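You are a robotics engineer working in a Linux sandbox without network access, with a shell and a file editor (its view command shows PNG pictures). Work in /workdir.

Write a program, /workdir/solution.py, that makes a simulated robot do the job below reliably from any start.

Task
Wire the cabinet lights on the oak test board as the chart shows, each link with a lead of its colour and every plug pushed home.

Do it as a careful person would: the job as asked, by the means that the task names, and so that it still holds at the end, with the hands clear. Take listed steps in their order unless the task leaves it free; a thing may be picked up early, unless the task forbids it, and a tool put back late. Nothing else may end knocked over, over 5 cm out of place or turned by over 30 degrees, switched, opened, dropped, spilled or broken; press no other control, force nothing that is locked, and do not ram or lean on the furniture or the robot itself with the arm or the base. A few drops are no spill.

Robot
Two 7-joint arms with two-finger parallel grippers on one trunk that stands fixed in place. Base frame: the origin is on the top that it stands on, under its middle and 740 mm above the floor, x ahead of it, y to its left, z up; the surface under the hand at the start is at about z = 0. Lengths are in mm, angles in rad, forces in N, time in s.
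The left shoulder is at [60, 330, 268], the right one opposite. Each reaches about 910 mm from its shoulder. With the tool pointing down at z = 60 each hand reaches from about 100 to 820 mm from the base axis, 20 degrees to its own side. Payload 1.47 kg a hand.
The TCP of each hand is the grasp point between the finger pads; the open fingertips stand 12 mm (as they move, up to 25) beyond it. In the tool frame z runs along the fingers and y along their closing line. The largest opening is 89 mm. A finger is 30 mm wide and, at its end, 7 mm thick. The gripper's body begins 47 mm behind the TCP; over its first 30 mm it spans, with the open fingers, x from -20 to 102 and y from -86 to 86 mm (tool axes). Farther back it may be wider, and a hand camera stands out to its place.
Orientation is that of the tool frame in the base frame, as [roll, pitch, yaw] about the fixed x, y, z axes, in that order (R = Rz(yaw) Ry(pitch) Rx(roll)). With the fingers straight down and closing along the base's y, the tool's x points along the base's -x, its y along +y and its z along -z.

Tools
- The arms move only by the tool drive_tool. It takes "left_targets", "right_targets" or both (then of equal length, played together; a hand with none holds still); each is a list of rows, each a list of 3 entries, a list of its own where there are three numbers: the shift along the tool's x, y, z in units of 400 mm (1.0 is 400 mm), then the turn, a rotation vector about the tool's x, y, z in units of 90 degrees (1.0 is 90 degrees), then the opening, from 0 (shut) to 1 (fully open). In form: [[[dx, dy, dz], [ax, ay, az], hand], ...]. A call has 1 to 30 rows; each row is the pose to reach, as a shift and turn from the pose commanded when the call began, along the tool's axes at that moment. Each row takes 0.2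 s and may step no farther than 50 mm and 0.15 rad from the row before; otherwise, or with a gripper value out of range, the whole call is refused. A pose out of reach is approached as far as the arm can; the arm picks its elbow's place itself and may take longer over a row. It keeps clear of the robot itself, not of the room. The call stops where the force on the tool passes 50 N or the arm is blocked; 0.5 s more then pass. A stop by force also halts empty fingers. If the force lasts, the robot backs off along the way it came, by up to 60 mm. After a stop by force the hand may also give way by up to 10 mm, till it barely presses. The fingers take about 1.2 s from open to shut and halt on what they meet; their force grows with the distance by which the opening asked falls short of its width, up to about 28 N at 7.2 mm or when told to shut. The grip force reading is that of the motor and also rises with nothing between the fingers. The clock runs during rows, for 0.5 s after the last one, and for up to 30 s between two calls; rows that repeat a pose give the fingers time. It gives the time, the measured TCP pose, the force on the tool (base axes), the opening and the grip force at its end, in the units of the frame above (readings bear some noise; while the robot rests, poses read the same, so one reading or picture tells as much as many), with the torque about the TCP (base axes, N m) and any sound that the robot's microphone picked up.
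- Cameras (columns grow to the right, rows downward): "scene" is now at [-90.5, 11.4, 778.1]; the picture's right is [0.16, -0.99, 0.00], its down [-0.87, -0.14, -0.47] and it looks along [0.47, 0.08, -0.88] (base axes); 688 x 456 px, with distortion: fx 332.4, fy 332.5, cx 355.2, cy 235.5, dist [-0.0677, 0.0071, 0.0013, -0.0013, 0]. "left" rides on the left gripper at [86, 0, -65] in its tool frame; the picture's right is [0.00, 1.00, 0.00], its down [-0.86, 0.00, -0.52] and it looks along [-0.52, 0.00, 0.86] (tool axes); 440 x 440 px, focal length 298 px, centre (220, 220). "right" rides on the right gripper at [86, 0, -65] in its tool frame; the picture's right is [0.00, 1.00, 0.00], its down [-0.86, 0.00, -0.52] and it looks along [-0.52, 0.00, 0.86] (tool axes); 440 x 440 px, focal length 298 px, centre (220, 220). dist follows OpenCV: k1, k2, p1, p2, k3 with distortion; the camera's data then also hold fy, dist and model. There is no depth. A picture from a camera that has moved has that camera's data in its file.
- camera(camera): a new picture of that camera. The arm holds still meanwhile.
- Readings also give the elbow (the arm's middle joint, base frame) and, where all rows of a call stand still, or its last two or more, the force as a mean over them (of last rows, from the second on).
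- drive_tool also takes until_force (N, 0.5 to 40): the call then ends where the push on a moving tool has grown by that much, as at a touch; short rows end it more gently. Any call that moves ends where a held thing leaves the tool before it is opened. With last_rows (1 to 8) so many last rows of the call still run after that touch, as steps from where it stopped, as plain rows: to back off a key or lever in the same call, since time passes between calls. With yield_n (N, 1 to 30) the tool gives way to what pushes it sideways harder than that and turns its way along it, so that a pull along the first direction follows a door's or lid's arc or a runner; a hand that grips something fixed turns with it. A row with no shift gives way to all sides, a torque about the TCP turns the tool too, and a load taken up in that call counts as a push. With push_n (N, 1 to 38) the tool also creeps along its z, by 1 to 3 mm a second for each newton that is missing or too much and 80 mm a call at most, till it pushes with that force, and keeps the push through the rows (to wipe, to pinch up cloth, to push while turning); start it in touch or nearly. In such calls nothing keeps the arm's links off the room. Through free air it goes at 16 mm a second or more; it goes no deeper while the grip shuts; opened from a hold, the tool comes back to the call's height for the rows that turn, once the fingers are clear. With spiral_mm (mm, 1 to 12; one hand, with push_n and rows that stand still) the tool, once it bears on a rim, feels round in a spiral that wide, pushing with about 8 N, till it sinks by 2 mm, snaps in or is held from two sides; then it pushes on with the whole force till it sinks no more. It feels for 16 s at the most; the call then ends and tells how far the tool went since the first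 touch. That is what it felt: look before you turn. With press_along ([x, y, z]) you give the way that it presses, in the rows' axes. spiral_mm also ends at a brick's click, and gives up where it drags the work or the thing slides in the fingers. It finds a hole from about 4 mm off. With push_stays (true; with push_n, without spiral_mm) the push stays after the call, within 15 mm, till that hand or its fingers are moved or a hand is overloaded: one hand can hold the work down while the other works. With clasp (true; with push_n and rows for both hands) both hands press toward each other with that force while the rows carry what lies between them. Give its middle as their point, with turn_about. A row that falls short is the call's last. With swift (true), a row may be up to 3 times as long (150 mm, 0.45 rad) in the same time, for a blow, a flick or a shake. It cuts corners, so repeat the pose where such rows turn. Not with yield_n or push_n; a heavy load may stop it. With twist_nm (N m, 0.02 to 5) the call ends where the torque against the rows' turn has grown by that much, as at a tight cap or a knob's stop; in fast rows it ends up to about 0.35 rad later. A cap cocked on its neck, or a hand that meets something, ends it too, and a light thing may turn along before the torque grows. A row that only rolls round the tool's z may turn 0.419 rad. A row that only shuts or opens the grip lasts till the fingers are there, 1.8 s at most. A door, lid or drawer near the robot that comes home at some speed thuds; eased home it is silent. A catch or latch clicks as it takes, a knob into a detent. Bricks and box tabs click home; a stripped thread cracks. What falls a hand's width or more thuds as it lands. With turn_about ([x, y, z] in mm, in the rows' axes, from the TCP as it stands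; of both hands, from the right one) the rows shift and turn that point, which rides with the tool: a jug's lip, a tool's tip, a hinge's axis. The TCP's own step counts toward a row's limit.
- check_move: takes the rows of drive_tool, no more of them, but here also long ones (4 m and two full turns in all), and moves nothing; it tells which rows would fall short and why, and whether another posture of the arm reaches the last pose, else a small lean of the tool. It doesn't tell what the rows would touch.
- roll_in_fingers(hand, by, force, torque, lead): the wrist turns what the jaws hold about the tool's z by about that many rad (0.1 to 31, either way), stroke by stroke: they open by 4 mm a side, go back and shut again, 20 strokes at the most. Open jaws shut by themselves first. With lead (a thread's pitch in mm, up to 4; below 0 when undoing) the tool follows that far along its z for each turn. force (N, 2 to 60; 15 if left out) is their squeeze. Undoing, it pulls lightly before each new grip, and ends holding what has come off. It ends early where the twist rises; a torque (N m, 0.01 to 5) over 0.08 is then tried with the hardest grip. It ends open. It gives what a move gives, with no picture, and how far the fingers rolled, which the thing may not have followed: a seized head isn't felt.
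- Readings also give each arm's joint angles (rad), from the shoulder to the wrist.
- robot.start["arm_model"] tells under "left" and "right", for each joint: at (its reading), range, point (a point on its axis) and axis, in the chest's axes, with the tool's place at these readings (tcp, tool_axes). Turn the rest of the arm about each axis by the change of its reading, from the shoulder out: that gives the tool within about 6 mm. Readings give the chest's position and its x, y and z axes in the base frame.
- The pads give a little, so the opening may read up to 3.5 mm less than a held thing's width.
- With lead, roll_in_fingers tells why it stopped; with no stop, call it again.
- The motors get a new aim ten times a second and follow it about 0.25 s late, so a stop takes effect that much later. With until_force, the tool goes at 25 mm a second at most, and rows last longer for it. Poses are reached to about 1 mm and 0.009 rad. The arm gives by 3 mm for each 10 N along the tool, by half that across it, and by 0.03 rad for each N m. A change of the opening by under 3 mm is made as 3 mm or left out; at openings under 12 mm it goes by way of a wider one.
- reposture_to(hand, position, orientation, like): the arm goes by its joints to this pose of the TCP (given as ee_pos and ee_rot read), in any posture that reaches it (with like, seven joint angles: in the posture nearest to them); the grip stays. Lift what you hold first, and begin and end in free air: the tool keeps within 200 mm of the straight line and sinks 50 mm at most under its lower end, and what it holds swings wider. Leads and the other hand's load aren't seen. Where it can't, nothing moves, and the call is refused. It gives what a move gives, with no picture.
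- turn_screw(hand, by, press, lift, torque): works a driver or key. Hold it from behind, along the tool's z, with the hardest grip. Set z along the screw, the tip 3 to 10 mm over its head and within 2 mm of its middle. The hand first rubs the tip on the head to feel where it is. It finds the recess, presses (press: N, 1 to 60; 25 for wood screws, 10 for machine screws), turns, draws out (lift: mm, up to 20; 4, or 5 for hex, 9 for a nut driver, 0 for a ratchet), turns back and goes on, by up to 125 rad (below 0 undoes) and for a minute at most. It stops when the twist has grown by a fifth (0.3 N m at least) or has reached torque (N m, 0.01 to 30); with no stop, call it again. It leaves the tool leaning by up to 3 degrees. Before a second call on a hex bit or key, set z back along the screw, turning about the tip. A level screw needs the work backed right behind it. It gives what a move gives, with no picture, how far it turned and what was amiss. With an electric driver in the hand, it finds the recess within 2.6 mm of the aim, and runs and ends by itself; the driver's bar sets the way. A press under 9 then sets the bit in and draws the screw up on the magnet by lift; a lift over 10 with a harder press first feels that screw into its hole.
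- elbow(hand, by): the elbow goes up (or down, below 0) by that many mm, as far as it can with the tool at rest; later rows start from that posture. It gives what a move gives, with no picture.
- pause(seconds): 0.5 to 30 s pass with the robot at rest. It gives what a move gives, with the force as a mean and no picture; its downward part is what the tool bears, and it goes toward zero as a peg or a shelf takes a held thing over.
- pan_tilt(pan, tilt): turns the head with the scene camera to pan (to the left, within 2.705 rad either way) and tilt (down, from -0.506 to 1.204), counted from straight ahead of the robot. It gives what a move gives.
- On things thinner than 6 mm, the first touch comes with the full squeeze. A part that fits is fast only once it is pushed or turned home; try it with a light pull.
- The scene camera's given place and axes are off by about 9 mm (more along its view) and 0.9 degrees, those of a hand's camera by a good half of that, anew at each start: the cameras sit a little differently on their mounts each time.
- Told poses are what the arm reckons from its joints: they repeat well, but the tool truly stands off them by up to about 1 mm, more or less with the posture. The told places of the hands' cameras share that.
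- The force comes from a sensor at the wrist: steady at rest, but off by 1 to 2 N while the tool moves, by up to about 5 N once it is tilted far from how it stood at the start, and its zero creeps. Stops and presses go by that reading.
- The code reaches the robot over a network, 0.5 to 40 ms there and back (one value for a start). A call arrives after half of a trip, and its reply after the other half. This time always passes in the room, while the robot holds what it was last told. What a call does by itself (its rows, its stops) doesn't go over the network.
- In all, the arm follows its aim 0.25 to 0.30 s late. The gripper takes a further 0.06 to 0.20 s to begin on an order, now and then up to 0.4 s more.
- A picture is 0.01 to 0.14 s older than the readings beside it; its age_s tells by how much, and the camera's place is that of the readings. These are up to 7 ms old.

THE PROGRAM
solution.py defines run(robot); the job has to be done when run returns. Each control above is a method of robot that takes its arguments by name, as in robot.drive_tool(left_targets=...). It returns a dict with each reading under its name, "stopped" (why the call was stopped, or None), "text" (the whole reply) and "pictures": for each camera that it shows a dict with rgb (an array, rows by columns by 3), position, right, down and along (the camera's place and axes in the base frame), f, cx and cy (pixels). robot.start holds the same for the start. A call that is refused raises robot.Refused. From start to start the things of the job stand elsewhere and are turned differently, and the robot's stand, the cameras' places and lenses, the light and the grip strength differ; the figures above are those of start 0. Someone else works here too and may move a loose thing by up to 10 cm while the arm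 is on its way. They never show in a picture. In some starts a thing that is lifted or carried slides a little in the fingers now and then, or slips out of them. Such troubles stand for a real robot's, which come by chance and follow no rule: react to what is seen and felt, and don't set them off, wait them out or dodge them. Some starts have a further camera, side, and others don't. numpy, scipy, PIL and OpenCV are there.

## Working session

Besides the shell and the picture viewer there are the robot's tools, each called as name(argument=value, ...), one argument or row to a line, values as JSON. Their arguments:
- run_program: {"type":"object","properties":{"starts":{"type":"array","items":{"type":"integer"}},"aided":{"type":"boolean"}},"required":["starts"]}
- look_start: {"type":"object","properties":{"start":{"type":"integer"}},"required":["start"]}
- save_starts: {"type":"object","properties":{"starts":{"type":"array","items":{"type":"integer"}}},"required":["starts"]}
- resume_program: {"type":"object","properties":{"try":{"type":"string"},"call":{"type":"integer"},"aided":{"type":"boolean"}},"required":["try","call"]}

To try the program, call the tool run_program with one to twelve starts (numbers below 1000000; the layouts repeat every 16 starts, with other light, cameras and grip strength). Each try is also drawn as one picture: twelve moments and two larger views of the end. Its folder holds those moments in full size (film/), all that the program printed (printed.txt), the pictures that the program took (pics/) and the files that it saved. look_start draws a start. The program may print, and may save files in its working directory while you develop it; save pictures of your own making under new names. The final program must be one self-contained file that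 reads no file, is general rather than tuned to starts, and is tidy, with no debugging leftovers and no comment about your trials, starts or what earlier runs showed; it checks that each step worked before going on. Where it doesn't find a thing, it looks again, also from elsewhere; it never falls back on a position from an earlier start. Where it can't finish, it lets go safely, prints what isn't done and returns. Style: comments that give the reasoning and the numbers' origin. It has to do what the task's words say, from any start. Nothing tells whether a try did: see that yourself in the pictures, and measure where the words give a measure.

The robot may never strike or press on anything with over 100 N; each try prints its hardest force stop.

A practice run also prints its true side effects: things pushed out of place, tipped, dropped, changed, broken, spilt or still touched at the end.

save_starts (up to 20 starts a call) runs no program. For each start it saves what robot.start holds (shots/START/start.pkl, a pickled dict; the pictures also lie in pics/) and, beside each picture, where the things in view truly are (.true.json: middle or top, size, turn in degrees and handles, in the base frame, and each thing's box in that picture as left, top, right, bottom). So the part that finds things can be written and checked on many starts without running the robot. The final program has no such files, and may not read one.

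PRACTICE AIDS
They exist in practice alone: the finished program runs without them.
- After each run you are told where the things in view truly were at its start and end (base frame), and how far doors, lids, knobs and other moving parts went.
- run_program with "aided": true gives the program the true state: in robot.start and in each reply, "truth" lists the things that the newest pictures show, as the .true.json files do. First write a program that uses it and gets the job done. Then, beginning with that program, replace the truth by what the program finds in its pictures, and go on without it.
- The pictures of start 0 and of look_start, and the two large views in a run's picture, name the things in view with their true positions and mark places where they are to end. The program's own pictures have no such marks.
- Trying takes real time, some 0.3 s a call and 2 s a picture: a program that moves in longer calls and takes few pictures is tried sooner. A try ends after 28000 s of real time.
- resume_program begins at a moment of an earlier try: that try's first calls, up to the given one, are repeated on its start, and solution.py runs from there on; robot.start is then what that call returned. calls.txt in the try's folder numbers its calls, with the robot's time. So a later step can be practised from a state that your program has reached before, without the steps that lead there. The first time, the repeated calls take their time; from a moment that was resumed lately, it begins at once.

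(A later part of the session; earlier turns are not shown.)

run_program(
  starts=[209,211,213,214,215,218,219,220,223,234,236,250],
)

```text
start 209: the program ran to its end; ended at 812 s after 499 calls; force stops 0; side effects: none; picture: runs/036_start209/film.png
truly, at the start (base frame, mm): yellow lead middle [284.0, 321.0, 3.0]; yellow plug middle [400.0, 279.0, 7.0], turned -124.0 degrees; yellow plug middle [367.0, 229.0, 7.0], turned -124.0 degrees; red lead middle [233.0, 53.0, 3.0]; red plug middle [338.0, 113.0, 7.0], turned -74.0 degrees; red plug middle [355.0, 55.0, 7.0], turned -74.0 degrees; red lead middle [298.0, -58.0, 3.0]; red plug middle [404.0, 2.0, 7.0], turned -75.0 degrees; red plug middle [420.0, -56.0, 7.0], turned -75.0 degrees; black lead middle [272.0, -145.0, 4.0]; black plug middle [391.0, -110.0, 7.0], turned -88.0 degrees; black plug middle [391.0, -168.0, 7.0], turned -89.0 degrees; black lead middle [268.0, -207.0, 4.0]; black plug middle [391.0, -215.0, 6.0], turned -104.0 degrees; black plug middle [375.0, -268.0, 7.0], turned -110.0 degrees; black lead middle [259.0, -388.0, 3.0]
truly, at the end (base frame, mm): yellow lead middle [373.0, 225.0, 18.0]; yellow plug middle [478.0, 340.0, 36.0], turned -90.0 degrees; yellow plug middle [478.0, 111.0, 36.0], turned -90.0 degrees; red lead middle [362.0, 133.0, 16.0]; red plug middle [476.0, 205.0, 35.0], turned -91.0 degrees; red plug middle [476.0, 65.0, 35.0], turned -90.0 degrees; red lead middle [364.0, -67.0, 17.0]; red plug middle [476.0, 19.0, 35.0], turned -91.0 degrees; red plug middle [475.0, -149.0, 35.0], turned -89.0 degrees; black lead middle [362.0, -129.0, 18.0]; black plug middle [478.0, -65.0, 36.0], turned -90.0 degrees; black plug middle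 [478.0, -193.0, 36.0], turned -90.0 degrees; black lead middle [360.0, -328.0, 17.0]; black plug middle [478.0, -281.0, 36.0], turned -90.0 degrees; black plug middle [478.0, -368.0, 36.0], turned -90.0 degrees; black lead middle [373.0, -354.0, 22.0]
All links are plugged as the chart shows.
plugged 12 surveys 19 t 812 real 1445

start 211: the program ran to its end; ended at 711 s after 393 calls; force stops 0; side effects: none; picture: runs/036_start211/film.png
truly, at the start (base frame, mm): yellow lead middle [312.0, 221.0, 3.0]; yellow plug middle [435.0, 214.0, 7.0], turned -107.0 degrees; yellow plug middle [417.0, 157.0, 7.0], turned -107.0 degrees; red lead middle [307.0, 107.0, 3.0]; red plug middle [429.0, 102.0, 7.0], turned -107.0 degrees; red plug middle [411.0, 45.0, 7.0], turned -107.0 degrees; red lead middle [272.0, -89.0, 3.0]; red plug middle [390.0, -59.0, 7.0], turned -89.0 degrees; red plug middle [390.0, -118.0, 7.0], turned -89.0 degrees; black lead middle [297.0, -197.0, 4.0]; black plug middle [408.0, -156.0, 7.0], turned -83.0 degrees; black plug middle [422.0, -197.0, 7.0], turned -81.0 degrees; black lead middle [339.0, -231.0, 3.0]; black plug middle [452.0, -283.0, 7.0], turned -128.0 degrees; black plug middle [412.0, -329.0, 7.0], turned -127.0 degrees; black lead middle [298.0, -493.0, 3.0]
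truly, at the end (base frame, mm): yellow lead middle [373.0, 175.0, 19.0]; yellow plug middle [478.0, 290.0, 36.0], turned -90.0 degrees; yellow plug middle [478.0, 61.0, 36.0], turned -90.0 degrees; red lead middle [362.0, 83.0, 16.0]; red plug middle [475.0, 155.0, 35.0], turned -92.0 degrees; red plug middle [476.0, 15.0, 35.0], turned -89.0 degrees; red lead middle [364.0, -115.0, 16.0]; red plug middle [475.0, -31.0, 35.0], turned -91.0 degrees; red plug middle [475.0, -199.0, 35.0], turned -90.0 degrees; black lead middle [362.0, -180.0, 17.0]; black plug middle [478.0, -115.0, 36.0], turned -91.0 degrees; black plug middle [478.0, -243.0, 36.0], turned -90.0 degrees; black lead middle [360.0, -377.0, 16.0]; black plug middle [478.0, -331.0, 36.0], turned -91.0 degrees; black plug middle [478.0, -418.0, 36.0], turned -90.0 degrees; black lead middle [373.0, -404.0, 21.0]
All links are plugged as the chart shows.
plugged 12 surveys 17 t 711 real 1190

start 213: the program ran to its end; ended at 833 s after 502 calls; force stops 0; side effects: none; picture: runs/036_start213/film.png
truly, at the start (base frame, mm): yellow lead middle [343.0, 307.0, 3.0]; yellow plug middle [440.0, 384.0, 7.0], turned -64.0 degrees; yellow plug middle [464.0, 329.0, 7.0], turned -66.0 degrees; red lead middle [261.0, 263.0, 4.0]; red plug middle [373.0, 215.0, 7.0], turned -121.0 degrees; red plug middle [341.0, 175.0, 7.0], turned -125.0 degrees; red lead middle [336.0, 74.0, 3.0]; red plug middle [441.0, 135.0, 7.0], turned -74.0 degrees; red plug middle [458.0, 78.0, 7.0], turned -74.0 degrees; black lead middle [266.0, -68.0, 3.0]; black plug middle [374.0, -8.0, 7.0], turned -75.0 degrees; black plug middle [389.0, -66.0, 7.0], turned -75.0 degrees; black lead middle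 [289.0, -160.0, 4.0]; black plug middle [411.0, -130.0, 7.0], turned -89.0 degrees; black plug middle [407.0, -190.0, 6.0], turned -90.0 degrees; black lead middle [250.0, -233.0, 4.0]
truly, at the end (base frame, mm): yellow lead middle [373.0, 325.0, 18.0]; yellow plug middle [478.0, 440.0, 36.0], turned -90.0 degrees; yellow plug middle [478.0, 211.0, 36.0], turned -89.0 degrees; red lead middle [363.0, 235.0, 15.0]; red plug middle [476.0, 305.0, 35.0], turned -90.0 degrees; red plug middle [476.0, 165.0, 35.0], turned -89.0 degrees; red lead middle [364.0, 35.0, 18.0]; red plug middle [476.0, 119.0, 35.0], turned -90.0 degrees; red plug middle [475.0, -49.0, 35.0], turned -89.0 degrees; black lead middle [362.0, -27.0, 17.0]; black plug middle [478.0, 35.0, 36.0], turned -90.0 degrees; black plug middle [478.0, -93.0, 36.0], turned -90.0 degrees; black lead middle [360.0, -226.0, 17.0]; black plug middle [478.0, -181.0, 36.0], turned -90.0 degrees; black plug middle [478.0, -268.0, 36.0], turned -90.0 degrees; black lead middle [373.0, -254.0, 21.0]
All links are plugged as the chart shows.
plugged 12 surveys 19 t 833 real 1458

start 214: the program ran to its end; ended at 665 s after 370 calls; force stops 0; side effects: none; picture: runs/036_start214/film.png
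truly, at the start (base frame, mm): yellow lead middle [206.0, 241.0, 3.0]; yellow plug middle [317.0, 296.0, 7.0], turned -78.0 degrees; yellow plug middle [330.0, 237.0, 7.0], turned -78.0 degrees; red lead middle [314.0, 168.0, 3.0]; red plug middle [428.0, 210.0, 7.0], turned -84.0 degrees; red plug middle [434.0, 151.0, 7.0], turned -84.0 degrees; red lead middle [326.0, 6.0, 3.0]; red plug middle [443.0, 41.0, 7.0], turned -87.0 degrees; red plug middle [445.0, -19.0, 7.0], turned -87.0 degrees; black lead middle [333.0, -74.0, 3.0]; black plug middle [456.0, -56.0, 7.0], turned -96.0 degrees; black plug middle [449.0, -116.0, 7.0], turned -96.0 degrees; black lead middle [281.0, -170.0, 3.0]; black plug middle [405.0, -170.0, 7.0], turned -105.0 degrees; black plug middle [390.0, -228.0, 7.0], turned -105.0 degrees; black lead middle [280.0, -286.0, 3.0]
truly, at the end (base frame, mm): yellow lead middle [373.0, 273.0, 18.0]; yellow plug middle [478.0, 390.0, 36.0], turned -90.0 degrees; yellow plug middle [478.0, 161.0, 36.0], turned -90.0 degrees; red lead middle [362.0, 184.0, 15.0]; red plug middle [475.0, 255.0, 35.0], turned -91.0 degrees; red plug middle [476.0, 115.0, 35.0], turned -90.0 degrees; red lead middle [365.0, -16.0, 17.0]; red plug middle [475.0, 69.0, 35.0], turned -90.0 degrees; red plug middle [476.0, -99.0, 35.0], turned -90.0 degrees; black lead middle [362.0, -78.0, 17.0]; black plug middle [478.0, -15.0, 36.0], turned -90.0 degrees; black plug middle [478.0, -143.0, 36.0], turned -90.0 degrees; black lead middle [360.0, -277.0, 16.0]; black plug middle [478.0, -231.0, 36.0], turned -91.0 degrees; black plug middle [478.0, -318.0, 36.0], turned -90.0 degrees; black lead middle [373.0, -304.0, 21.0]
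All links are plugged as the chart shows.
plugged 12 surveys 16 t 665 real 1097

start 215: the program ran to its end; ended at 797 s after 480 calls; force stops 0; side effects: none; picture: runs/036_start215/film.png
truly, at the start (base frame, mm): yellow lead middle [288.0, 390.0, 3.0]; yellow plug middle [393.0, 454.0, 7.0], turned -73.0 degrees; yellow plug middle [411.0, 396.0, 7.0], turned -73.0 degrees; red lead middle [311.0, 262.0, 3.0]; red plug middle [433.0, 265.0, 7.0], turned -103.0 degrees; red plug middle [419.0, 206.0, 7.0], turned -103.0 degrees; red lead middle [271.0, 141.0, 3.0]; red plug middle [391.0, 158.0, 7.0], turned -96.0 degrees; red plug middle [385.0, 99.0, 7.0], turned -96.0 degrees; black lead middle [275.0, -20.0, 4.0]; black plug middle [378.0, 49.0, 7.0], turned -70.0 degrees; black plug middle [396.0, -5.0, 7.0], turned -70.0 degrees; black lead middle [315.0, -64.0, 4.0]; black plug middle [438.0, -59.0, 6.0], turned -100.0 degrees; black plug middle [425.0, -117.0, 6.0], turned -102.0 degrees; black lead middle [280.0, -235.0, 3.0]
truly, at the end (base frame, mm): yellow lead middle [373.0, 375.0, 18.0]; yellow plug middle [478.0, 490.0, 36.0], turned -90.0 degrees; yellow plug middle [478.0, 261.0, 36.0], turned -90.0 degrees; red lead middle [363.0, 282.0, 15.0]; red plug middle [476.0, 355.0, 35.0], turned -91.0 degrees; red plug middle [475.0, 215.0, 35.0], turned -91.0 degrees; red lead middle [365.0, 85.0, 16.0]; red plug middle [475.0, 169.0, 35.0], turned -91.0 degrees; red plug middle [475.0, 1.0, 35.0], turned -89.0 degrees; black lead middle [362.0, 20.0, 17.0]; black plug middle [478.0, 85.0, 36.0], turned -91.0 degrees; black plug middle [478.0, -43.0, 36.0], turned -90.0 degrees; black lead middle [360.0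, -178.0, 16.0]; black plug middle [478.0, -131.0, 36.0], turned -91.0 degrees; black plug middle [478.0, -218.0, 36.0], turned -90.0 degrees; black lead middle [373.0, -204.0, 21.0]
All links are plugged as the chart shows.
plugged 12 surveys 20 t 797 real 1347

start 218: the program ran to its end; ended at 821 s after 491 calls; force stops 0; side effects: none; picture: runs/036_start218/film.png
truly, at the start (base frame, mm): yellow lead middle [332.0, 289.0, 3.0]; yellow plug middle [445.0, 240.0, 7.0], turned -128.0 degrees; yellow plug middle [409.0, 192.0, 7.0], turned -128.0 degrees; red lead middle [315.0, 81.0, 3.0]; red plug middle [427.0, 128.0, 7.0], turned -82.0 degrees; red plug middle [436.0, 69.0, 7.0], turned -82.0 degrees; red lead middle [345.0, -81.0, 3.0]; red plug middle [439.0, -4.0, 7.0], turned -65.0 degrees; red plug middle [465.0, -58.0, 7.0], turned -65.0 degrees; black lead middle [309.0, -181.0, 3.0]; black plug middle [417.0, -121.0, 7.0], turned -75.0 degrees; black plug middle [432.0, -179.0, 7.0], turned -75.0 degrees; black lead middle [334.0, -311.0, 4.0]; black plug middle [428.0, -232.0, 6.0], turned -64.0 degrees; black plug middle [455.0, -285.0, 6.0], turned -61.0 degrees; black lead middle [311.0, -332.0, 6.0]
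truly, at the end (base frame, mm): yellow lead middle [373.0, 225.0, 18.0]; yellow plug middle [478.0, 340.0, 36.0], turned -90.0 degrees; yellow plug middle [478.0, 111.0, 36.0], turned -90.0 degrees; red lead middle [362.0, 134.0, 16.0]; red plug middle [476.0, 205.0, 35.0], turned -91.0 degrees; red plug middle [476.0, 65.0, 35.0], turned -90.0 degrees; red lead middle [364.0, -65.0, 17.0]; red plug middle [476.0, 19.0, 35.0], turned -90.0 degrees; red plug middle [475.0, -149.0, 35.0], turned -90.0 degrees; black lead middle [362.0, -127.0, 16.0]; black plug middle [478.0, -65.0, 36.0], turned -90.0 degrees; black plug middle [478.0, -193.0, 36.0], turned -90.0 degrees; black lead middle [360.0, -327.0, 17.0]; black plug middle [478.0, -281.0, 36.0], turned -90.0 degrees; black plug middle [478.0, -368.0, 36.0], turned -90.0 degrees; black lead middle [374.0, -354.0, 20.0]
All links are plugged as the chart shows.
plugged 12 surveys 20 t 820 real 1360

start 219: the program ran to its end; ended at 802 s after 508 calls; force stops 0; side effects: none; picture: runs/036_start219/film.png
truly, at the start (base frame, mm): yellow lead middle [274.0, 333.0, 3.0]; yellow plug middle [396.0, 315.0, 7.0], turned -113.0 degrees; yellow plug middle [373.0, 259.0, 7.0], turned -113.0 degrees; red lead middle [293.0, 209.0, 3.0]; red plug middle [413.0, 188.0, 7.0], turned -114.0 degrees; red plug middle [388.0, 133.0, 7.0], turned -114.0 degrees; red lead middle [275.0, -18.0, 3.0]; red plug middle [388.0, 27.0, 7.0], turned -83.0 degrees; red plug middle [395.0, -33.0, 7.0], turned -83.0 degrees; black lead middle [279.0, -106.0, 4.0]; black plug middle [402.0, -119.0, 7.0], turned -116.0 degrees; black plug middle [376.0, -173.0, 7.0], turned -116.0 degrees; black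 lead middle [173.0, -167.0, 3.0]; black plug middle [290.0, -128.0, 7.0], turned -86.0 degrees; black plug middle [294.0, -188.0, 7.0], turned -86.0 degrees; black lead middle [283.0, -391.0, 3.0]
truly, at the end (base frame, mm): yellow lead middle [323.0, 225.0, 19.0]; yellow plug middle [428.0, 340.0, 36.0], turned -90.0 degrees; yellow plug middle [428.0, 111.0, 36.0], turned -90.0 degrees; red lead middle [313.0, 136.0, 15.0]; red plug middle [426.0, 205.0, 35.0], turned -90.0 degrees; red plug middle [426.0, 65.0, 35.0], turned -90.0 degrees; red lead middle [315.0, -67.0, 16.0]; red plug middle [425.0, 19.0, 35.0], turned -91.0 degrees; red plug middle [425.0, -149.0, 35.0], turned -89.0 degrees; black lead middle [313.0, -138.0, 16.0]; black plug middle [428.0, -65.0, 36.0], turned -90.0 degrees; black plug middle [428.0, -193.0, 36.0], turned -89.0 degrees; black lead middle [310.0, -326.0, 18.0]; black plug middle [428.0, -281.0, 36.0], turned -90.0 degrees; black plug middle [428.0, -368.0, 36.0], turned -90.0 degrees; black lead middle [324.0, -355.0, 17.0]
All links are plugged as the chart shows.
plugged 12 surveys 18 t 802 real 1342

start 220: the program ran to its end; ended at 843 s after 515 calls; force stops 0; side effects: none; picture: runs/036_start220/film.png
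truly, at the start (base frame, mm): yellow lead middle [211.0, 229.0, 3.0]; yellow plug middle [331.0, 256.0, 7.0], turned -91.0 degrees; yellow plug middle [329.0, 196.0, 7.0], turned -91.0 degrees; red lead middle [283.0, 101.0, 4.0]; red plug middle [390.0, 157.0, 6.0], turned -77.0 degrees; red plug middle [405.0, 99.0, 6.0], turned -76.0 degrees; red lead middle [228.0, 63.0, 3.0]; red plug middle [345.0, 34.0, 7.0], turned -118.0 degrees; red plug middle [319.0, -19.0, 7.0], turned -118.0 degrees; black lead middle [267.0, -105.0, 3.0]; black plug middle [393.0, -106.0, 7.0], turned -100.0 degrees; black plug middle [377.0, -138.0, 7.0], turned -92.0 degrees; black lead middle [282.0, -186.0, 4.0]; black plug middle [400.0, -223.0, 6.0], turned -121.0 degrees; black plug middle [368.0, -274.0, 6.0], turned -122.0 degrees; black lead middle [308.0, -452.0, 3.0]
truly, at the end (base frame, mm): yellow lead middle [323.0, 225.0, 18.0]; yellow plug middle [428.0, 340.0, 36.0], turned -90.0 degrees; yellow plug middle [428.0, 111.0, 36.0], turned -90.0 degrees; red lead middle [313.0, 133.0, 16.0]; red plug middle [425.0, 205.0, 35.0], turned -91.0 degrees; red plug middle [426.0, 65.0, 35.0], turned -91.0 degrees; red lead middle [314.0, -65.0, 18.0]; red plug middle [426.0, 19.0, 35.0], turned -89.0 degrees; red plug middle [425.0, -149.0, 35.0], turned -89.0 degrees; black lead middle [312.0, -128.0, 17.0]; black plug middle [428.0, -65.0, 36.0], turned -90.0 degrees; black plug middle [428.0, -193.0, 36.0], turned -90.0 degrees; black lead middle [310.0, -327.0, 16.0]; black plug middle [428.0, -281.0, 36.0], turned -90.0 degrees; black plug middle [428.0, -368.0, 36.0], turned -90.0 degrees; black lead middle [323.0, -354.0, 21.0]
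All links are plugged as the chart shows.
plugged 12 surveys 21 t 843 real 1412

start 223: the program ran to its end; ended at 901 s after 562 calls; force stops 0; side effects: none; picture: runs/036_start223/film.png
truly, at the start (base frame, mm): yellow lead middle [278.0, 374.0, 3.0]; yellow plug middle [400.0, 356.0, 7.0], turned -112.0 degrees; yellow plug middle [377.0, 300.0, 7.0], turned -112.0 degrees; red lead middle [216.0, 172.0, 4.0]; red plug middle [327.0, 221.0, 7.0], turned -79.0 degrees; red plug middle [338.0, 164.0, 7.0], turned -83.0 degrees; red lead middle [322.0, 146.0, 3.0]; red plug middle [442.0, 160.0, 7.0], turned -98.0 degrees; red plug middle [434.0, 101.0, 7.0], turned -98.0 degrees; black lead middle [305.0, -90.0, 4.0]; black plug middle [399.0, -1.0, 6.0], turned -55.0 degrees; black plug middle [417.0, -60.0, 6.0], turned -59.0 degrees; black lead middle [278.0, -96.0, 5.0]; black plug middle [404.0, -106.0, 7.0], turned -107.0 degrees; black plug middle [377.0, -165.0, 6.0], turned -117.0 degrees; black lead middle [328.0, -370.0, 3.0]
truly, at the end (base frame, mm): yellow lead middle [374.0, 325.0, 17.0]; yellow plug middle [478.0, 440.0, 36.0], turned -90.0 degrees; yellow plug middle [478.0, 211.0, 36.0], turned -90.0 degrees; red lead middle [362.0, 236.0, 16.0]; red plug middle [476.0, 305.0, 35.0], turned -91.0 degrees; red plug middle [476.0, 165.0, 35.0], turned -90.0 degrees; red lead middle [365.0, 33.0, 17.0]; red plug middle [476.0, 119.0, 35.0], turned -91.0 degrees; red plug middle [475.0, -49.0, 35.0], turned -90.0 degrees; black lead middle [362.0, -27.0, 17.0]; black plug middle [478.0, 35.0, 36.0], turned -90.0 degrees; black plug middle [478.0, -93.0, 36.0], turned -89.0 degrees; black lead middle [360.0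, -227.0, 16.0]; black plug middle [478.0, -181.0, 36.0], turned -90.0 degrees; black plug middle [478.0, -268.0, 36.0], turned -90.0 degrees; black lead middle [373.0, -254.0, 21.0]
All links are plugged as the chart shows.
plugged 12 surveys 22 t 901 real 1553

start 234: the program ran to its end; ended at 845 s after 505 calls; force stops 0; side effects: none; picture: runs/036_start234/film.png
truly, at the start (base frame, mm): yellow lead middle [332.0, 289.0, 3.0]; yellow plug middle [445.0, 240.0, 7.0], turned -128.0 degrees; yellow plug middle [409.0, 192.0, 7.0], turned -128.0 degrees; red lead middle [315.0, 81.0, 3.0]; red plug middle [427.0, 128.0, 7.0], turned -82.0 degrees; red plug middle [436.0, 69.0, 7.0], turned -82.0 degrees; red lead middle [345.0, -81.0, 3.0]; red plug middle [439.0, -4.0, 7.0], turned -65.0 degrees; red plug middle [465.0, -58.0, 7.0], turned -65.0 degrees; black lead middle [309.0, -181.0, 3.0]; black plug middle [417.0, -121.0, 7.0], turned -75.0 degrees; black plug middle [432.0, -179.0, 7.0], turned -75.0 degrees; black lead middle [334.0, -311.0, 4.0]; black plug middle [428.0, -232.0, 6.0], turned -64.0 degrees; black plug middle [455.0, -285.0, 6.0], turned -61.0 degrees; black lead middle [311.0, -332.0, 6.0]
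truly, at the end (base frame, mm): yellow lead middle [373.0, 225.0, 18.0]; yellow plug middle [478.0, 340.0, 36.0], turned -90.0 degrees; yellow plug middle [478.0, 111.0, 36.0], turned -90.0 degrees; red lead middle [362.0, 133.0, 15.0]; red plug middle [475.0, 205.0, 35.0], turned -92.0 degrees; red plug middle [476.0, 65.0, 35.0], turned -90.0 degrees; red lead middle [365.0, -66.0, 17.0]; red plug middle [476.0, 19.0, 36.0], turned -90.0 degrees; red plug middle [475.0, -149.0, 35.0], turned -89.0 degrees; black lead middle [362.0, -128.0, 17.0]; black plug middle [478.0, -65.0, 36.0], turned -90.0 degrees; black plug middle [478.0, -193.0, 36.0], turned -90.0 degrees; black lead middle [360.0, -324.0, 17.0]; black plug middle [478.0, -281.0, 36.0], turned -90.0 degrees; black plug middle [478.0, -368.0, 36.0], turned -90.0 degrees; black lead middle [374.0, -354.0, 20.0]
All links are plugged as the chart shows.
plugged 12 surveys 21 t 844 real 1470

start 236: the program ran to its end; ended at 845 s after 515 calls; force stops 0; side effects: none; picture: runs/036_start236/film.png
truly, at the start (base frame, mm): yellow lead middle [211.0, 229.0, 3.0]; yellow plug middle [331.0, 256.0, 7.0], turned -91.0 degrees; yellow plug middle [329.0, 196.0, 7.0], turned -91.0 degrees; red lead middle [283.0, 101.0, 4.0]; red plug middle [390.0, 157.0, 6.0], turned -77.0 degrees; red plug middle [405.0, 99.0, 6.0], turned -76.0 degrees; red lead middle [228.0, 63.0, 3.0]; red plug middle [345.0, 34.0, 7.0], turned -118.0 degrees; red plug middle [319.0, -19.0, 7.0], turned -118.0 degrees; black lead middle [267.0, -105.0, 3.0]; black plug middle [393.0, -106.0, 7.0], turned -100.0 degrees; black plug middle [377.0, -138.0, 7.0], turned -92.0 degrees; black lead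 middle [282.0, -186.0, 4.0]; black plug middle [400.0, -223.0, 6.0], turned -121.0 degrees; black plug middle [368.0, -274.0, 6.0], turned -122.0 degrees; black lead middle [308.0, -452.0, 3.0]
truly, at the end (base frame, mm): yellow lead middle [323.0, 225.0, 18.0]; yellow plug middle [428.0, 340.0, 36.0], turned -90.0 degrees; yellow plug middle [428.0, 111.0, 36.0], turned -90.0 degrees; red lead middle [313.0, 134.0, 15.0]; red plug middle [425.0, 205.0, 35.0], turned -92.0 degrees; red plug middle [426.0, 65.0, 35.0], turned -90.0 degrees; red lead middle [314.0, -65.0, 18.0]; red plug middle [426.0, 19.0, 35.0], turned -90.0 degrees; red plug middle [425.0, -149.0, 35.0], turned -88.0 degrees; black lead middle [312.0, -128.0, 17.0]; black plug middle [428.0, -65.0, 36.0], turned -90.0 degrees; black plug middle [428.0, -193.0, 36.0], turned -89.0 degrees; black lead middle [310.0, -326.0, 16.0]; black plug middle [428.0, -281.0, 36.0], turned -90.0 degrees; black plug middle [428.0, -368.0, 36.0], turned -90.0 degrees; black lead middle [323.0, -354.0, 21.0]
All links are plugged as the chart shows.
plugged 12 surveys 21 t 845 real 1405

start 250: the program ran to its end; ended at 1332 s after 782 calls; force stops 0; side effects: none; picture: runs/036_start250/film.png
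truly, at the start (base frame, mm): yellow lead middle [332.0, 289.0, 3.0]; yellow plug middle [445.0, 240.0, 7.0], turned -128.0 degrees; yellow plug middle [409.0, 192.0, 7.0], turned -128.0 degrees; red lead middle [315.0, 81.0, 3.0]; red plug middle [427.0, 128.0, 7.0], turned -82.0 degrees; red plug middle [436.0, 69.0, 7.0], turned -82.0 degrees; red lead middle [345.0, -81.0, 3.0]; red plug middle [439.0, -4.0, 7.0], turned -65.0 degrees; red plug middle [465.0, -58.0, 7.0], turned -65.0 degrees; black lead middle [309.0, -181.0, 3.0]; black plug middle [417.0, -121.0, 7.0], turned -75.0 degrees; black plug middle [432.0, -179.0, 7.0], turned -75.0 degrees; black lead middle [334.0, -311.0, 4.0]; black plug middle [428.0, -232.0, 6.0], turned -64.0 degrees; black plug middle [455.0, -285.0, 6.0], turned -61.0 degrees; black lead middle [311.0, -332.0, 6.0]
truly, at the end (base frame, mm): yellow lead middle [373.0, 225.0, 18.0]; yellow plug middle [478.0, 340.0, 36.0], turned -90.0 degrees; yellow plug middle [478.0, 111.0, 36.0], turned -90.0 degrees; red lead middle [362.0, 134.0, 15.0]; red plug middle [475.0, 205.0, 35.0], turned -91.0 degrees; red plug middle [475.0, 65.0, 35.0], turned -90.0 degrees; red lead middle [364.0, -66.0, 17.0]; red plug middle [476.0, 19.0, 35.0], turned -89.0 degrees; red plug middle [475.0, -149.0, 35.0], turned -90.0 degrees; black lead middle [362.0, -128.0, 17.0]; black plug middle [478.0, -65.0, 36.0], turned -90.0 degrees; black plug middle [478.0, -193.0, 36.0], turned -90.0 degrees; black lead middle [382.0, -344.0, 16.0]; black plug middle [478.0, -237.0, 36.0], turned -90.0 degrees; black plug middle [477.0, -368.0, 36.0], turned -90.0 degrees; black lead middle [387.0, -379.0, 22.0]
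Setback: SPLITTER 3: something lies over the plug.
Setback: SPLITTER 2: the fingers came down on something.
Setback: SPLITTER 2: something lies over the plug.
Setback: SPLITTER 2: the fingers haven't the lead alone.
The plug in SPLITTER 2 is not home.
All links are plugged as the chart shows.
plugged 12 surveys 39 t 1332 real 2253
```

```bash
cd /workdir; ls; ls runs | tail -15; wc -l src/*.py; cat build.sh; cat tmp/lg.sh
```

```text
build.sh
pics
runs
shots
solution.py
src
start0
tmp
033_start193
034_start202
035_start202
036_start209
036_start211
036_start213
036_start214
036_start215
036_start218
036_start219
036_start220
036_start223
036_start234
036_start236
036_start250
    99 src/dev.py
    21 src/e1.py
    25 src/e2.py
    24 src/e3.py
    29 src/e4.py
    17 src/e5.py
    22 src/e6.py
    34 src/e7.py
    59 src/explib.py
   216 src/p1_base.py
   120 src/p2_board.py
   327 src/p3_leads.py
   387 src/p4_plan.py
   204 src/p5_arms.py
   545 src/p6_job.py
  2129 total
#!/bin/sh
# usage: build.sh final | dev [held]
cd /workdir
cat src/p[1-6]_*.py > solution.py
if [ "$1" = dev ]; then echo "DEV_HELD = ${2:-0}" >> solution.py; cat src/dev.py >> solution.py; fi
python3 -c "import ast;ast.parse(open('solution.py').read())" && wc -l solution.py
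#!/bin/sh
# lg.sh run t0 t1 [all]
awk -F'[][]' -v a=$2 -v b=$3 '$2+0>=a && $2+0<=b' /workdir/runs/$1/dev.txt | if [ -n "$4" ]; then grep -v ' view '; else grep -v '^\[ *[0-9]*\]   '; fi | cut -c1-${W:-190}
```

```bash
cd /workdir; cat src/p1_base.py src/p2_board.py
```

```text
import contextlib
import itertools

import cv2
import numpy as np
from scipy.ndimage import gaussian_filter1d, map_coordinates, maximum_filter, uniform_filter
from scipy.optimize import least_squares, minimize
from scipy.spatial.transform import Rotation

# ---------------------------------------------------------------------------
# The job and the things (lengths in mm, angles in rad, forces in N)
# ---------------------------------------------------------------------------

# The chart's rows: socket, colour of the lead, socket.
CHART = (
    ("SENSOR OUT", "yellow", "DIMMER SENSOR"),
    ("DRIVER OUT", "red", "DIMMER IN"),
    ("DIMMER OUT", "red", "SPLITTER IN"),
    ("SPLITTER 1", "black", "HOB IN"),
    ("SPLITTER 2", "black", "SINK IN"),
    ("SPLITTER 3", "black", "WINDOW IN"),
)
COLOURS = ("yellow", "red", "black")

# The board's own frame: u leads from the modules' common front into them, v
# along the board to the left. These sizes were triangulated in close pictures.
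SOCKET_V = {
    "SENSOR OUT": 404.0, "DRIVER OUT": 269.0, "DIMMER SENSOR": 175.0,
    "DIMMER IN": 129.0, "DIMMER OUT": 83.0, "HOB IN": 0.0, "SPLITTER IN": -85.0,
    "SPLITTER 1": -129.0, "SPLITTER 2": -173.0, "SPLITTER 3": -217.0,
    "WINDOW IN": -304.0, "SINK IN": -405.0,
}
SOCKET_COLOUR = {name: colour for a, colour, b in CHART for name in (a, b)}
SOCKET_Z = 36.0
DIMMER_V, SPLITTER_V, BOARD_V = (60.0, 198.0), (-242.0, -62.0), (-455.0, 448.0)
BOARD_TOP, MODULE_TOP, MODULE_DEPTH = 18.0, 58.0, 64.0
BOARD_LIP = 4.0                   # the oak stands out so far before the modules

# A plug: tapered sleeve, round body, pin. Its place is the middle of its body.
BODY_RADIUS = 6.5
BODY_HALF = 14.0
SLEEVE_END = 24.0                 # the cord begins so far behind the middle
PIN_LENGTH = {"yellow": 14.0, "red": 10.0, "black": 14.0}
PIN_RADIUS = {"yellow": 1.75, "red": 2.75, "black": 1.75}
CORD_RADIUS = 2.0
CORD_LENGTH = 390.0               # from sleeve to sleeve


# ---------------------------------------------------------------------------
# Small geometry
# ---------------------------------------------------------------------------

def heading(yaw):
    """Level unit vectors along a yaw and to the left of it."""
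    c, s = np.cos(yaw), np.sin(yaw)
    return np.array([c, s]), np.array([-s, c])


def wrap(angle):
    return (angle + np.pi) % (2 * np.pi) - np.pi


def at_height(xy, z):
    xy = np.asarray(xy, float)
    return np.concatenate([xy, np.broadcast_to(z, xy.shape[:-1])[..., None]], -1)


def tool_axes(yaw=0.0, tilt=0.0):
    """Fingers down and the camera towards the yaw; a tilt swings the fingertips that way too."""
    return Rotation.from_euler("ZYX", [yaw, -tilt, np.pi]).as_matrix()


def fingertip(opening):
    """How far the fingertips stand beyond the TCP: they swing on 55 mm links."""
    return np.sqrt(55.0 ** 2 - (opening / 2 - 9.0) ** 2) - 30.0


def distance_to_course(points, course):
    """How far each point is from a line of straight pieces."""
    start, run = course[:-1], np.diff(course, axis=0)
    offset = np.asarray(points)[..., None, :] - start
    share = np.clip((offset * run).sum(-1) / np.maximum((run ** 2).sum(-1), 1e-6), 0, 1)
    return np.linalg.norm(offset - share[..., None] * run, axis=-1).min(-1)


def sample(image, uv):
    """Bilinear look-up at (column, row) positions; 0 outside the image."""
    return map_coordinates(image, [uv[..., 1], uv[..., 0]], order=1)


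# ---------------------------------------------------------------------------
# The hand cameras
# ---------------------------------------------------------------------------

# The nominal mount in the tool frame, from the robot's description.
MOUNT_PLACE = np.array([86.0, 0.0, -65.0])
MOUNT_AXES = (Rotation.from_euler("y", -0.5435).as_matrix()
              @ np.array([[0.0, -1, 0], [1, 0, 0], [0, 0, 1]]))

# Straight stretches of a finger's outline: from, to, outward, number of points.
# In tool axes, y counted from the pad's face and z from the fingertip.
FINGER_EDGES = (
    ((16.1, 3.0, -1.7), (16.1, 6.0, -1.7), (0, 0, 1), 4),
    ((16.1, 7.0, -4.5), (16.1, 7.0, -16.5), (0, 1, 0), 8),
    ((9.5, 0.2, -0.45), (-10.5, 0.2, -0.45), (0, -1, 0), 10),
    ((-14.5, 0.2, -7.5), (-14.5, 0.2, -35.5), (0, -1, 0), 12),
)
# Boxes that hold a finger and its links, in the same measure: x, y, z ranges.
FINGER_BOXES = (
    ((-17, 17), (-1, 8), (-45, 1)),
    ((-16, 16), (0, 14), (-50, -17)),
    ((-18, 18), (3, 26), (-75, -38)),
    ((-18, 18), (10, 60), (-75, -52)),
)


def on_finger(points, opening, side):
    return (points + [0, opening / 2, fingertip(opening)]) * [1, side, 1]


class View:
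    """A picture with its camera's place and axes in some frame."""

    def __init__(self, rgb, place, axes, lens):
        self.rgb = np.asarray(rgb, np.float32)
        self.place, self.axes, self.lens = place, axes, lens
        self.free = np.ones(self.rgb.shape[:2], np.float32)   # 0 on the fingers

    def project(self, points):
        f, cx, cy = self.lens
        q = (np.asarray(points, float) - self.place) @ self.axes
        return q[..., :2] / np.maximum(q[..., 2:], 1.0) * f + [cx - 0.5, cy - 0.5]

    def look_up(self, points):
        """Colours at a grid of points, and whether each is in free view."""
        uv = self.project(points).astype(np.float32)
        rgb = cv2.remap(self.rgb, uv, None, cv2.INTER_LINEAR, borderMode=cv2.BORDER_REPLICATE)
        return rgb, cv2.remap(self.free, uv, None, cv2.INTER_LINEAR) > 0.99

    def at_level(self, points, z):
        """Where the lines of sight through these points meet the height z."""
        way = np.asarray(points, float) - self.place
        return (self.place + way * (z - self.place[2]) / way[..., 2:])[..., :2]


def mount_pose(error):
    """The camera in the tool frame, given its shift and turn off the nominal."""
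    return MOUNT_PLACE + error[:3], MOUNT_AXES @ Rotation.from_rotvec(error[3:6]).as_matrix()


def finger_outline(opening, error, lens):
    """Pixels along both fingers' outlines, with their outward normals."""
    points, ahead, outside = [], [], []
    for side, (a, b, out, count) in itertools.product((1, -1), FINGER_EDGES):
        line = np.linspace(a, b, count)
        points.append(on_finger(line, opening, side))
        ahead.append(on_finger(line + 0.01 * np.subtract(b, a), opening, side))
        outside.append(on_finger(line + 0.1 * np.array(out), opening, side))
    view = View(np.zeros((1, 1, 3)), *mount_pose(error), lens)
    p, q, o = (view.project(np.vstack(v)) for v in (points, ahead, outside))
    normal = (q - p)[:, ::-1] * [1, -1]
    normal *= np.sign(((o - p) * normal).sum(1))[:, None]
    return p, normal / np.linalg.norm(normal, axis=1)[:, None]


def fit_mount(shots, lens):
    """Find how a hand camera really sits, from its black fingers' outlines.

    shots holds (rgb, opening) pairs. Gives the mount's error (shift, turn, and
    by how many pixels blur eats into the fingers) and the share of the outline
    that agrees with it.
    """
    shots = [(np.asarray(rgb, np.float32).max(2), opening) for rgb, opening in shots]

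    # A shift of up to 20 mm first, by the brightness step across the outline.
    steps = np.arange(-20.0, 20.1)
    shifts = np.array(list(itertools.product(steps, steps, steps[::4]))) @ MOUNT_AXES.T
    contrast = np.zeros(len(shifts))
    for grey, opening in shots:
        soft = cv2.GaussianBlur(np.minimum(grey, 90), (0, 0), 1.5)
        points = np.vstack([on_finger(np.linspace(a, b, n // 2), opening, side)
                            for side in (1, -1) for a, b, _, n in FINGER_EDGES])
        normal = finger_outline(opening, np.zeros(6), lens)[1][::2]
        uv = View(grey, MOUNT_PLACE, MOUNT_AXES, lens).project(points - shifts[:, None])
        contrast += (sample(soft, uv + 3 * normal) - sample(soft, uv - 3 * normal)).sum(1)
    error = np.r_[shifts[contrast.argmax()], np.zeros(4)]

    def misfit(e, seen):
        off = []
        for (_, opening), (edge, sharp) in zip(shots, seen):
            p, normal = finger_outline(opening, e, lens)
            off.append((((edge - p) * normal).sum(1) + e[6])[sharp])
        return np.concatenate(off + [e[:3] / 10, e[3:6] / 0.01, e[6:]])

    for reach in (6, 3, 2):
        across = np.arange(-reach - 4, reach + 4.1, 0.25)
        seen = []
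        for grey, opening in shots:
            p, normal = finger_outline(opening, error, lens)
            profile = sample(grey, p[:, None] + normal[:, None] * across[:, None])
            rise = gaussian_filter1d(profile, 4, axis=1, order=1)
            rise = (rise * (np.roll(profile, 12, 1) < 70))[:, 16:-16]
            seen.append((p + normal * across[16:-16][rise.argmax(1), None], rise.max(1) > 1.5))
        error = least_squares(misfit, error, args=(seen,), loss="soft_l1", f_scale=0.4).x
    agreeing = (np.abs(misfit(error, seen)[:-7]) < 1.0).sum()
    return error, agreeing / sum(len(edge) for edge, _ in seen)


def finger_mask(opening, error, lens, shape):
    """1 where the picture is free of the hand's own fingers."""
    free = np.ones(shape, np.float32)
    view = View(np.zeros((1, 1, 3)), *mount_pose(error), lens)
    for side, box in itertools.product((1, -1), FINGER_BOXES):
        corners = on_finger(np.array(list(itertools.product(*box)), float), opening, side)
        cv2.fillConvexPoly(free, cv2.convexHull(view.project(corners).round().astype(np.int32)), 0)
    return cv2.erode(free, np.ones((3, 3)))


# ---------------------------------------------------------------------------
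# Finding the board and its sockets
# ---------------------------------------------------------------------------

class Board:
    """The board's place: the origin of its frame in the base frame, and its yaw."""

    def __init__(self, origin, yaw):
        self.origin, self.yaw = np.asarray(origin, float), float(yaw)
        self.into, self.along = heading(self.yaw)

    def point(self, u, v):
        return self.origin + np.multiply.outer(u, self.into) + np.multiply.outer(v, self.along)

    def uv(self, xy):
        offset = np.asarray(xy)[..., :2] - self.origin
        return offset @ self.into, offset @ self.along

    def socket(self, name):
        return self.point(0.0, SOCKET_V[name])

    def covers(self, xy, margin=0.0):
        """Whether points lie on the board or behind it."""
        u, v = self.uv(xy)
        return (u > -BOARD_LIP - margin) & (v > BOARD_V[0] - margin) & (v < BOARD_V[1] + margin)


def find_board(views):
    """Place the board by its blue dimmer and green splitter; None if not seen.

    The chart shows the same colours, but never as two such blocks in a row
    with bare oak before them.
    """
    probes = []
    for view in views:
        r, g, b = np.moveaxis(cv2.GaussianBlur(view.rgb, (0, 0), 1.5), 2, 0)
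        light = r + g + b + 30
        blue = np.clip((b - r) / light / 0.12, 0, 1) * (b > g)
        green = np.clip((g - np.maximum(r, b)) / light / 0.08, 0, 1)
        for tint, (v0, v1) in ((blue, DIMMER_V), (green, SPLITTER_V)):
            run = np.linspace(v0 + 5, v1 - 5, 10)
            inside = ([(u, v, MODULE_TOP) for u in (6, 25, MODULE_DEPTH - 5) for v in run]
                      + [(0, v, BOARD_TOP + 8) for v in run])
            outside = ([(u, v, z) for u, z in ((-BOARD_LIP, 8), (-25, 0)) for v in run]
                       + [(u, v, MODULE_TOP) for u in (5, 20, 35, 50) for v in (v0 - 9, v1 + 9)]
                       + [(0, v, z) for z in (28, 38, 48) for v in (v0 - 6, v1 + 6)])
            probes.append((view, tint * view.free, np.array(inside), np.array(outside)))

    def fit(origins, yaw):
        """The share of the two blocks that is seen in its colour, 0 to 1."""
        into, along = heading(yaw)
        shares = []
        for view, tint, *groups in probes:
            within, around = (
                sample(tint, view.project(at_height(
                    origins[:, None] + g[:, :1] * into + g[:, 1:2] * along, g[:, 2]))).mean(1)
                for g in groups)
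            shares.append(within - around)
        return np.reshape(shares, (len(views), 2, -1)).max(0).mean(0)

    origins = np.array(list(itertools.product(np.arange(380.0, 660, 9), np.arange(-260.0, 260, 9))))
    tries = [(fit(origins, yaw), yaw) for yaw in np.arange(-0.3, 0.31, 0.05)]
    shares, yaw = max(tries, key=lambda t: t[0].max())
    first = np.r_[origins[shares.argmax()], yaw * 200]
    best = minimize(lambda p: -fit(p[None, :2], p[2] / 200)[0], first, method="Nelder-Mead",
                    options={"initial_simplex": first + np.vstack([np.zeros(3), 5 * np.eye(3)])})
    return Board(best.x[:2], best.x[2] / 200) if -best.fun > 0.5 else None


def find_socket(view, board, name, reach):
    """Places on the table's plan where a socket may be, within reach of the board's; best first.

    It shows as a black hole with something lighter all round it: its metal rim.
    """
    step, hole = 0.25, PIN_RADIUS[SOCKET_COLOUR[name]]
    half = int((reach + 5) / step)
    dz, dv = np.mgrid[-half:half + 1, -half:half + 1] * step
    face = at_height(board.point(0 * dv, SOCKET_V[name] + dv), SOCKET_Z + dz)
    rgb, free = view.look_up(face)
    grey = np.sqrt(rgb.mean(2) + 4)
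    ky, kx = np.mgrid[-18:19, -18:19] * step
    radius, sector = np.hypot(kx, ky), np.floor(np.arctan2(ky, kx) / (np.pi / 3)) % 6

    def mean_over(mask):
        return cv2.filter2D(grey, -1, (mask / mask.sum()).astype(np.float32))

    rim = np.array([mean_over((np.abs(radius - hole - 0.8) < 0.4) & (sector == k)) for k in range(6)])
    score = (rim.min(0) + rim.mean(0)) / 2 - mean_over(radius < hole - 0.3)
    usable = (np.hypot(dv, dz) <= reach) & (cv2.erode(free.astype(np.uint8), np.ones((37, 37))) > 0)
    peaks = np.argwhere(usable & (score > 0.35) & (score == maximum_filter(score, 21)))
    places = []
    for peak in sorted(map(tuple, peaks), key=lambda peak: -score[peak])[:3]:
        weight = np.maximum(score - 0.7 * score[peak], 0) * (np.hypot(dv - dv[peak], dz - dz[peak]) < 2.5)
        places.append(view.at_level(np.average(face.reshape(-1, 3), 0, weight.ravel()), SOCKET_Z))
    return places


def fit_board(views, board, reach, tolerance):
    """Place the board by the sockets in some near views; None if too few agree.

    A letter can pass for a socket, so the place is taken from the two
    sightings that most others agree with, and then fitted to all of those.
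    """
    sightings = [(v, *place) for view in views for name, v in SOCKET_V.items()
                 if abs(v - board.uv(view.place)[1]) < 95
                 for place in find_socket(view, board, name, reach)]
    v, seen = np.reshape(sightings, (-1, 3))[:, 0], np.reshape(sightings, (-1, 3))[:, 1:]

    def fit(chosen):
        (along, origin) = np.polyfit(v[chosen], seen[chosen], 1)
        fitted = Board(origin, np.arctan2(-along[0], along[1]))
        fitted.origin += (seen - fitted.point(0 * v, v))[chosen].mean(0)
        return fitted

    agreeing = max((np.hypot(*(fit([a, b]).point(0 * v, v) - seen).T) < tolerance
                    for a, b in itertools.permutations(range(len(v)), 2) if v[a] - v[b] > 150),
                   key=np.sum, default=np.zeros(0))
    return fit(agreeing) if agreeing.sum() >= 1.5 * len(views) and np.ptp(v[agreeing]) > 250 else None
```

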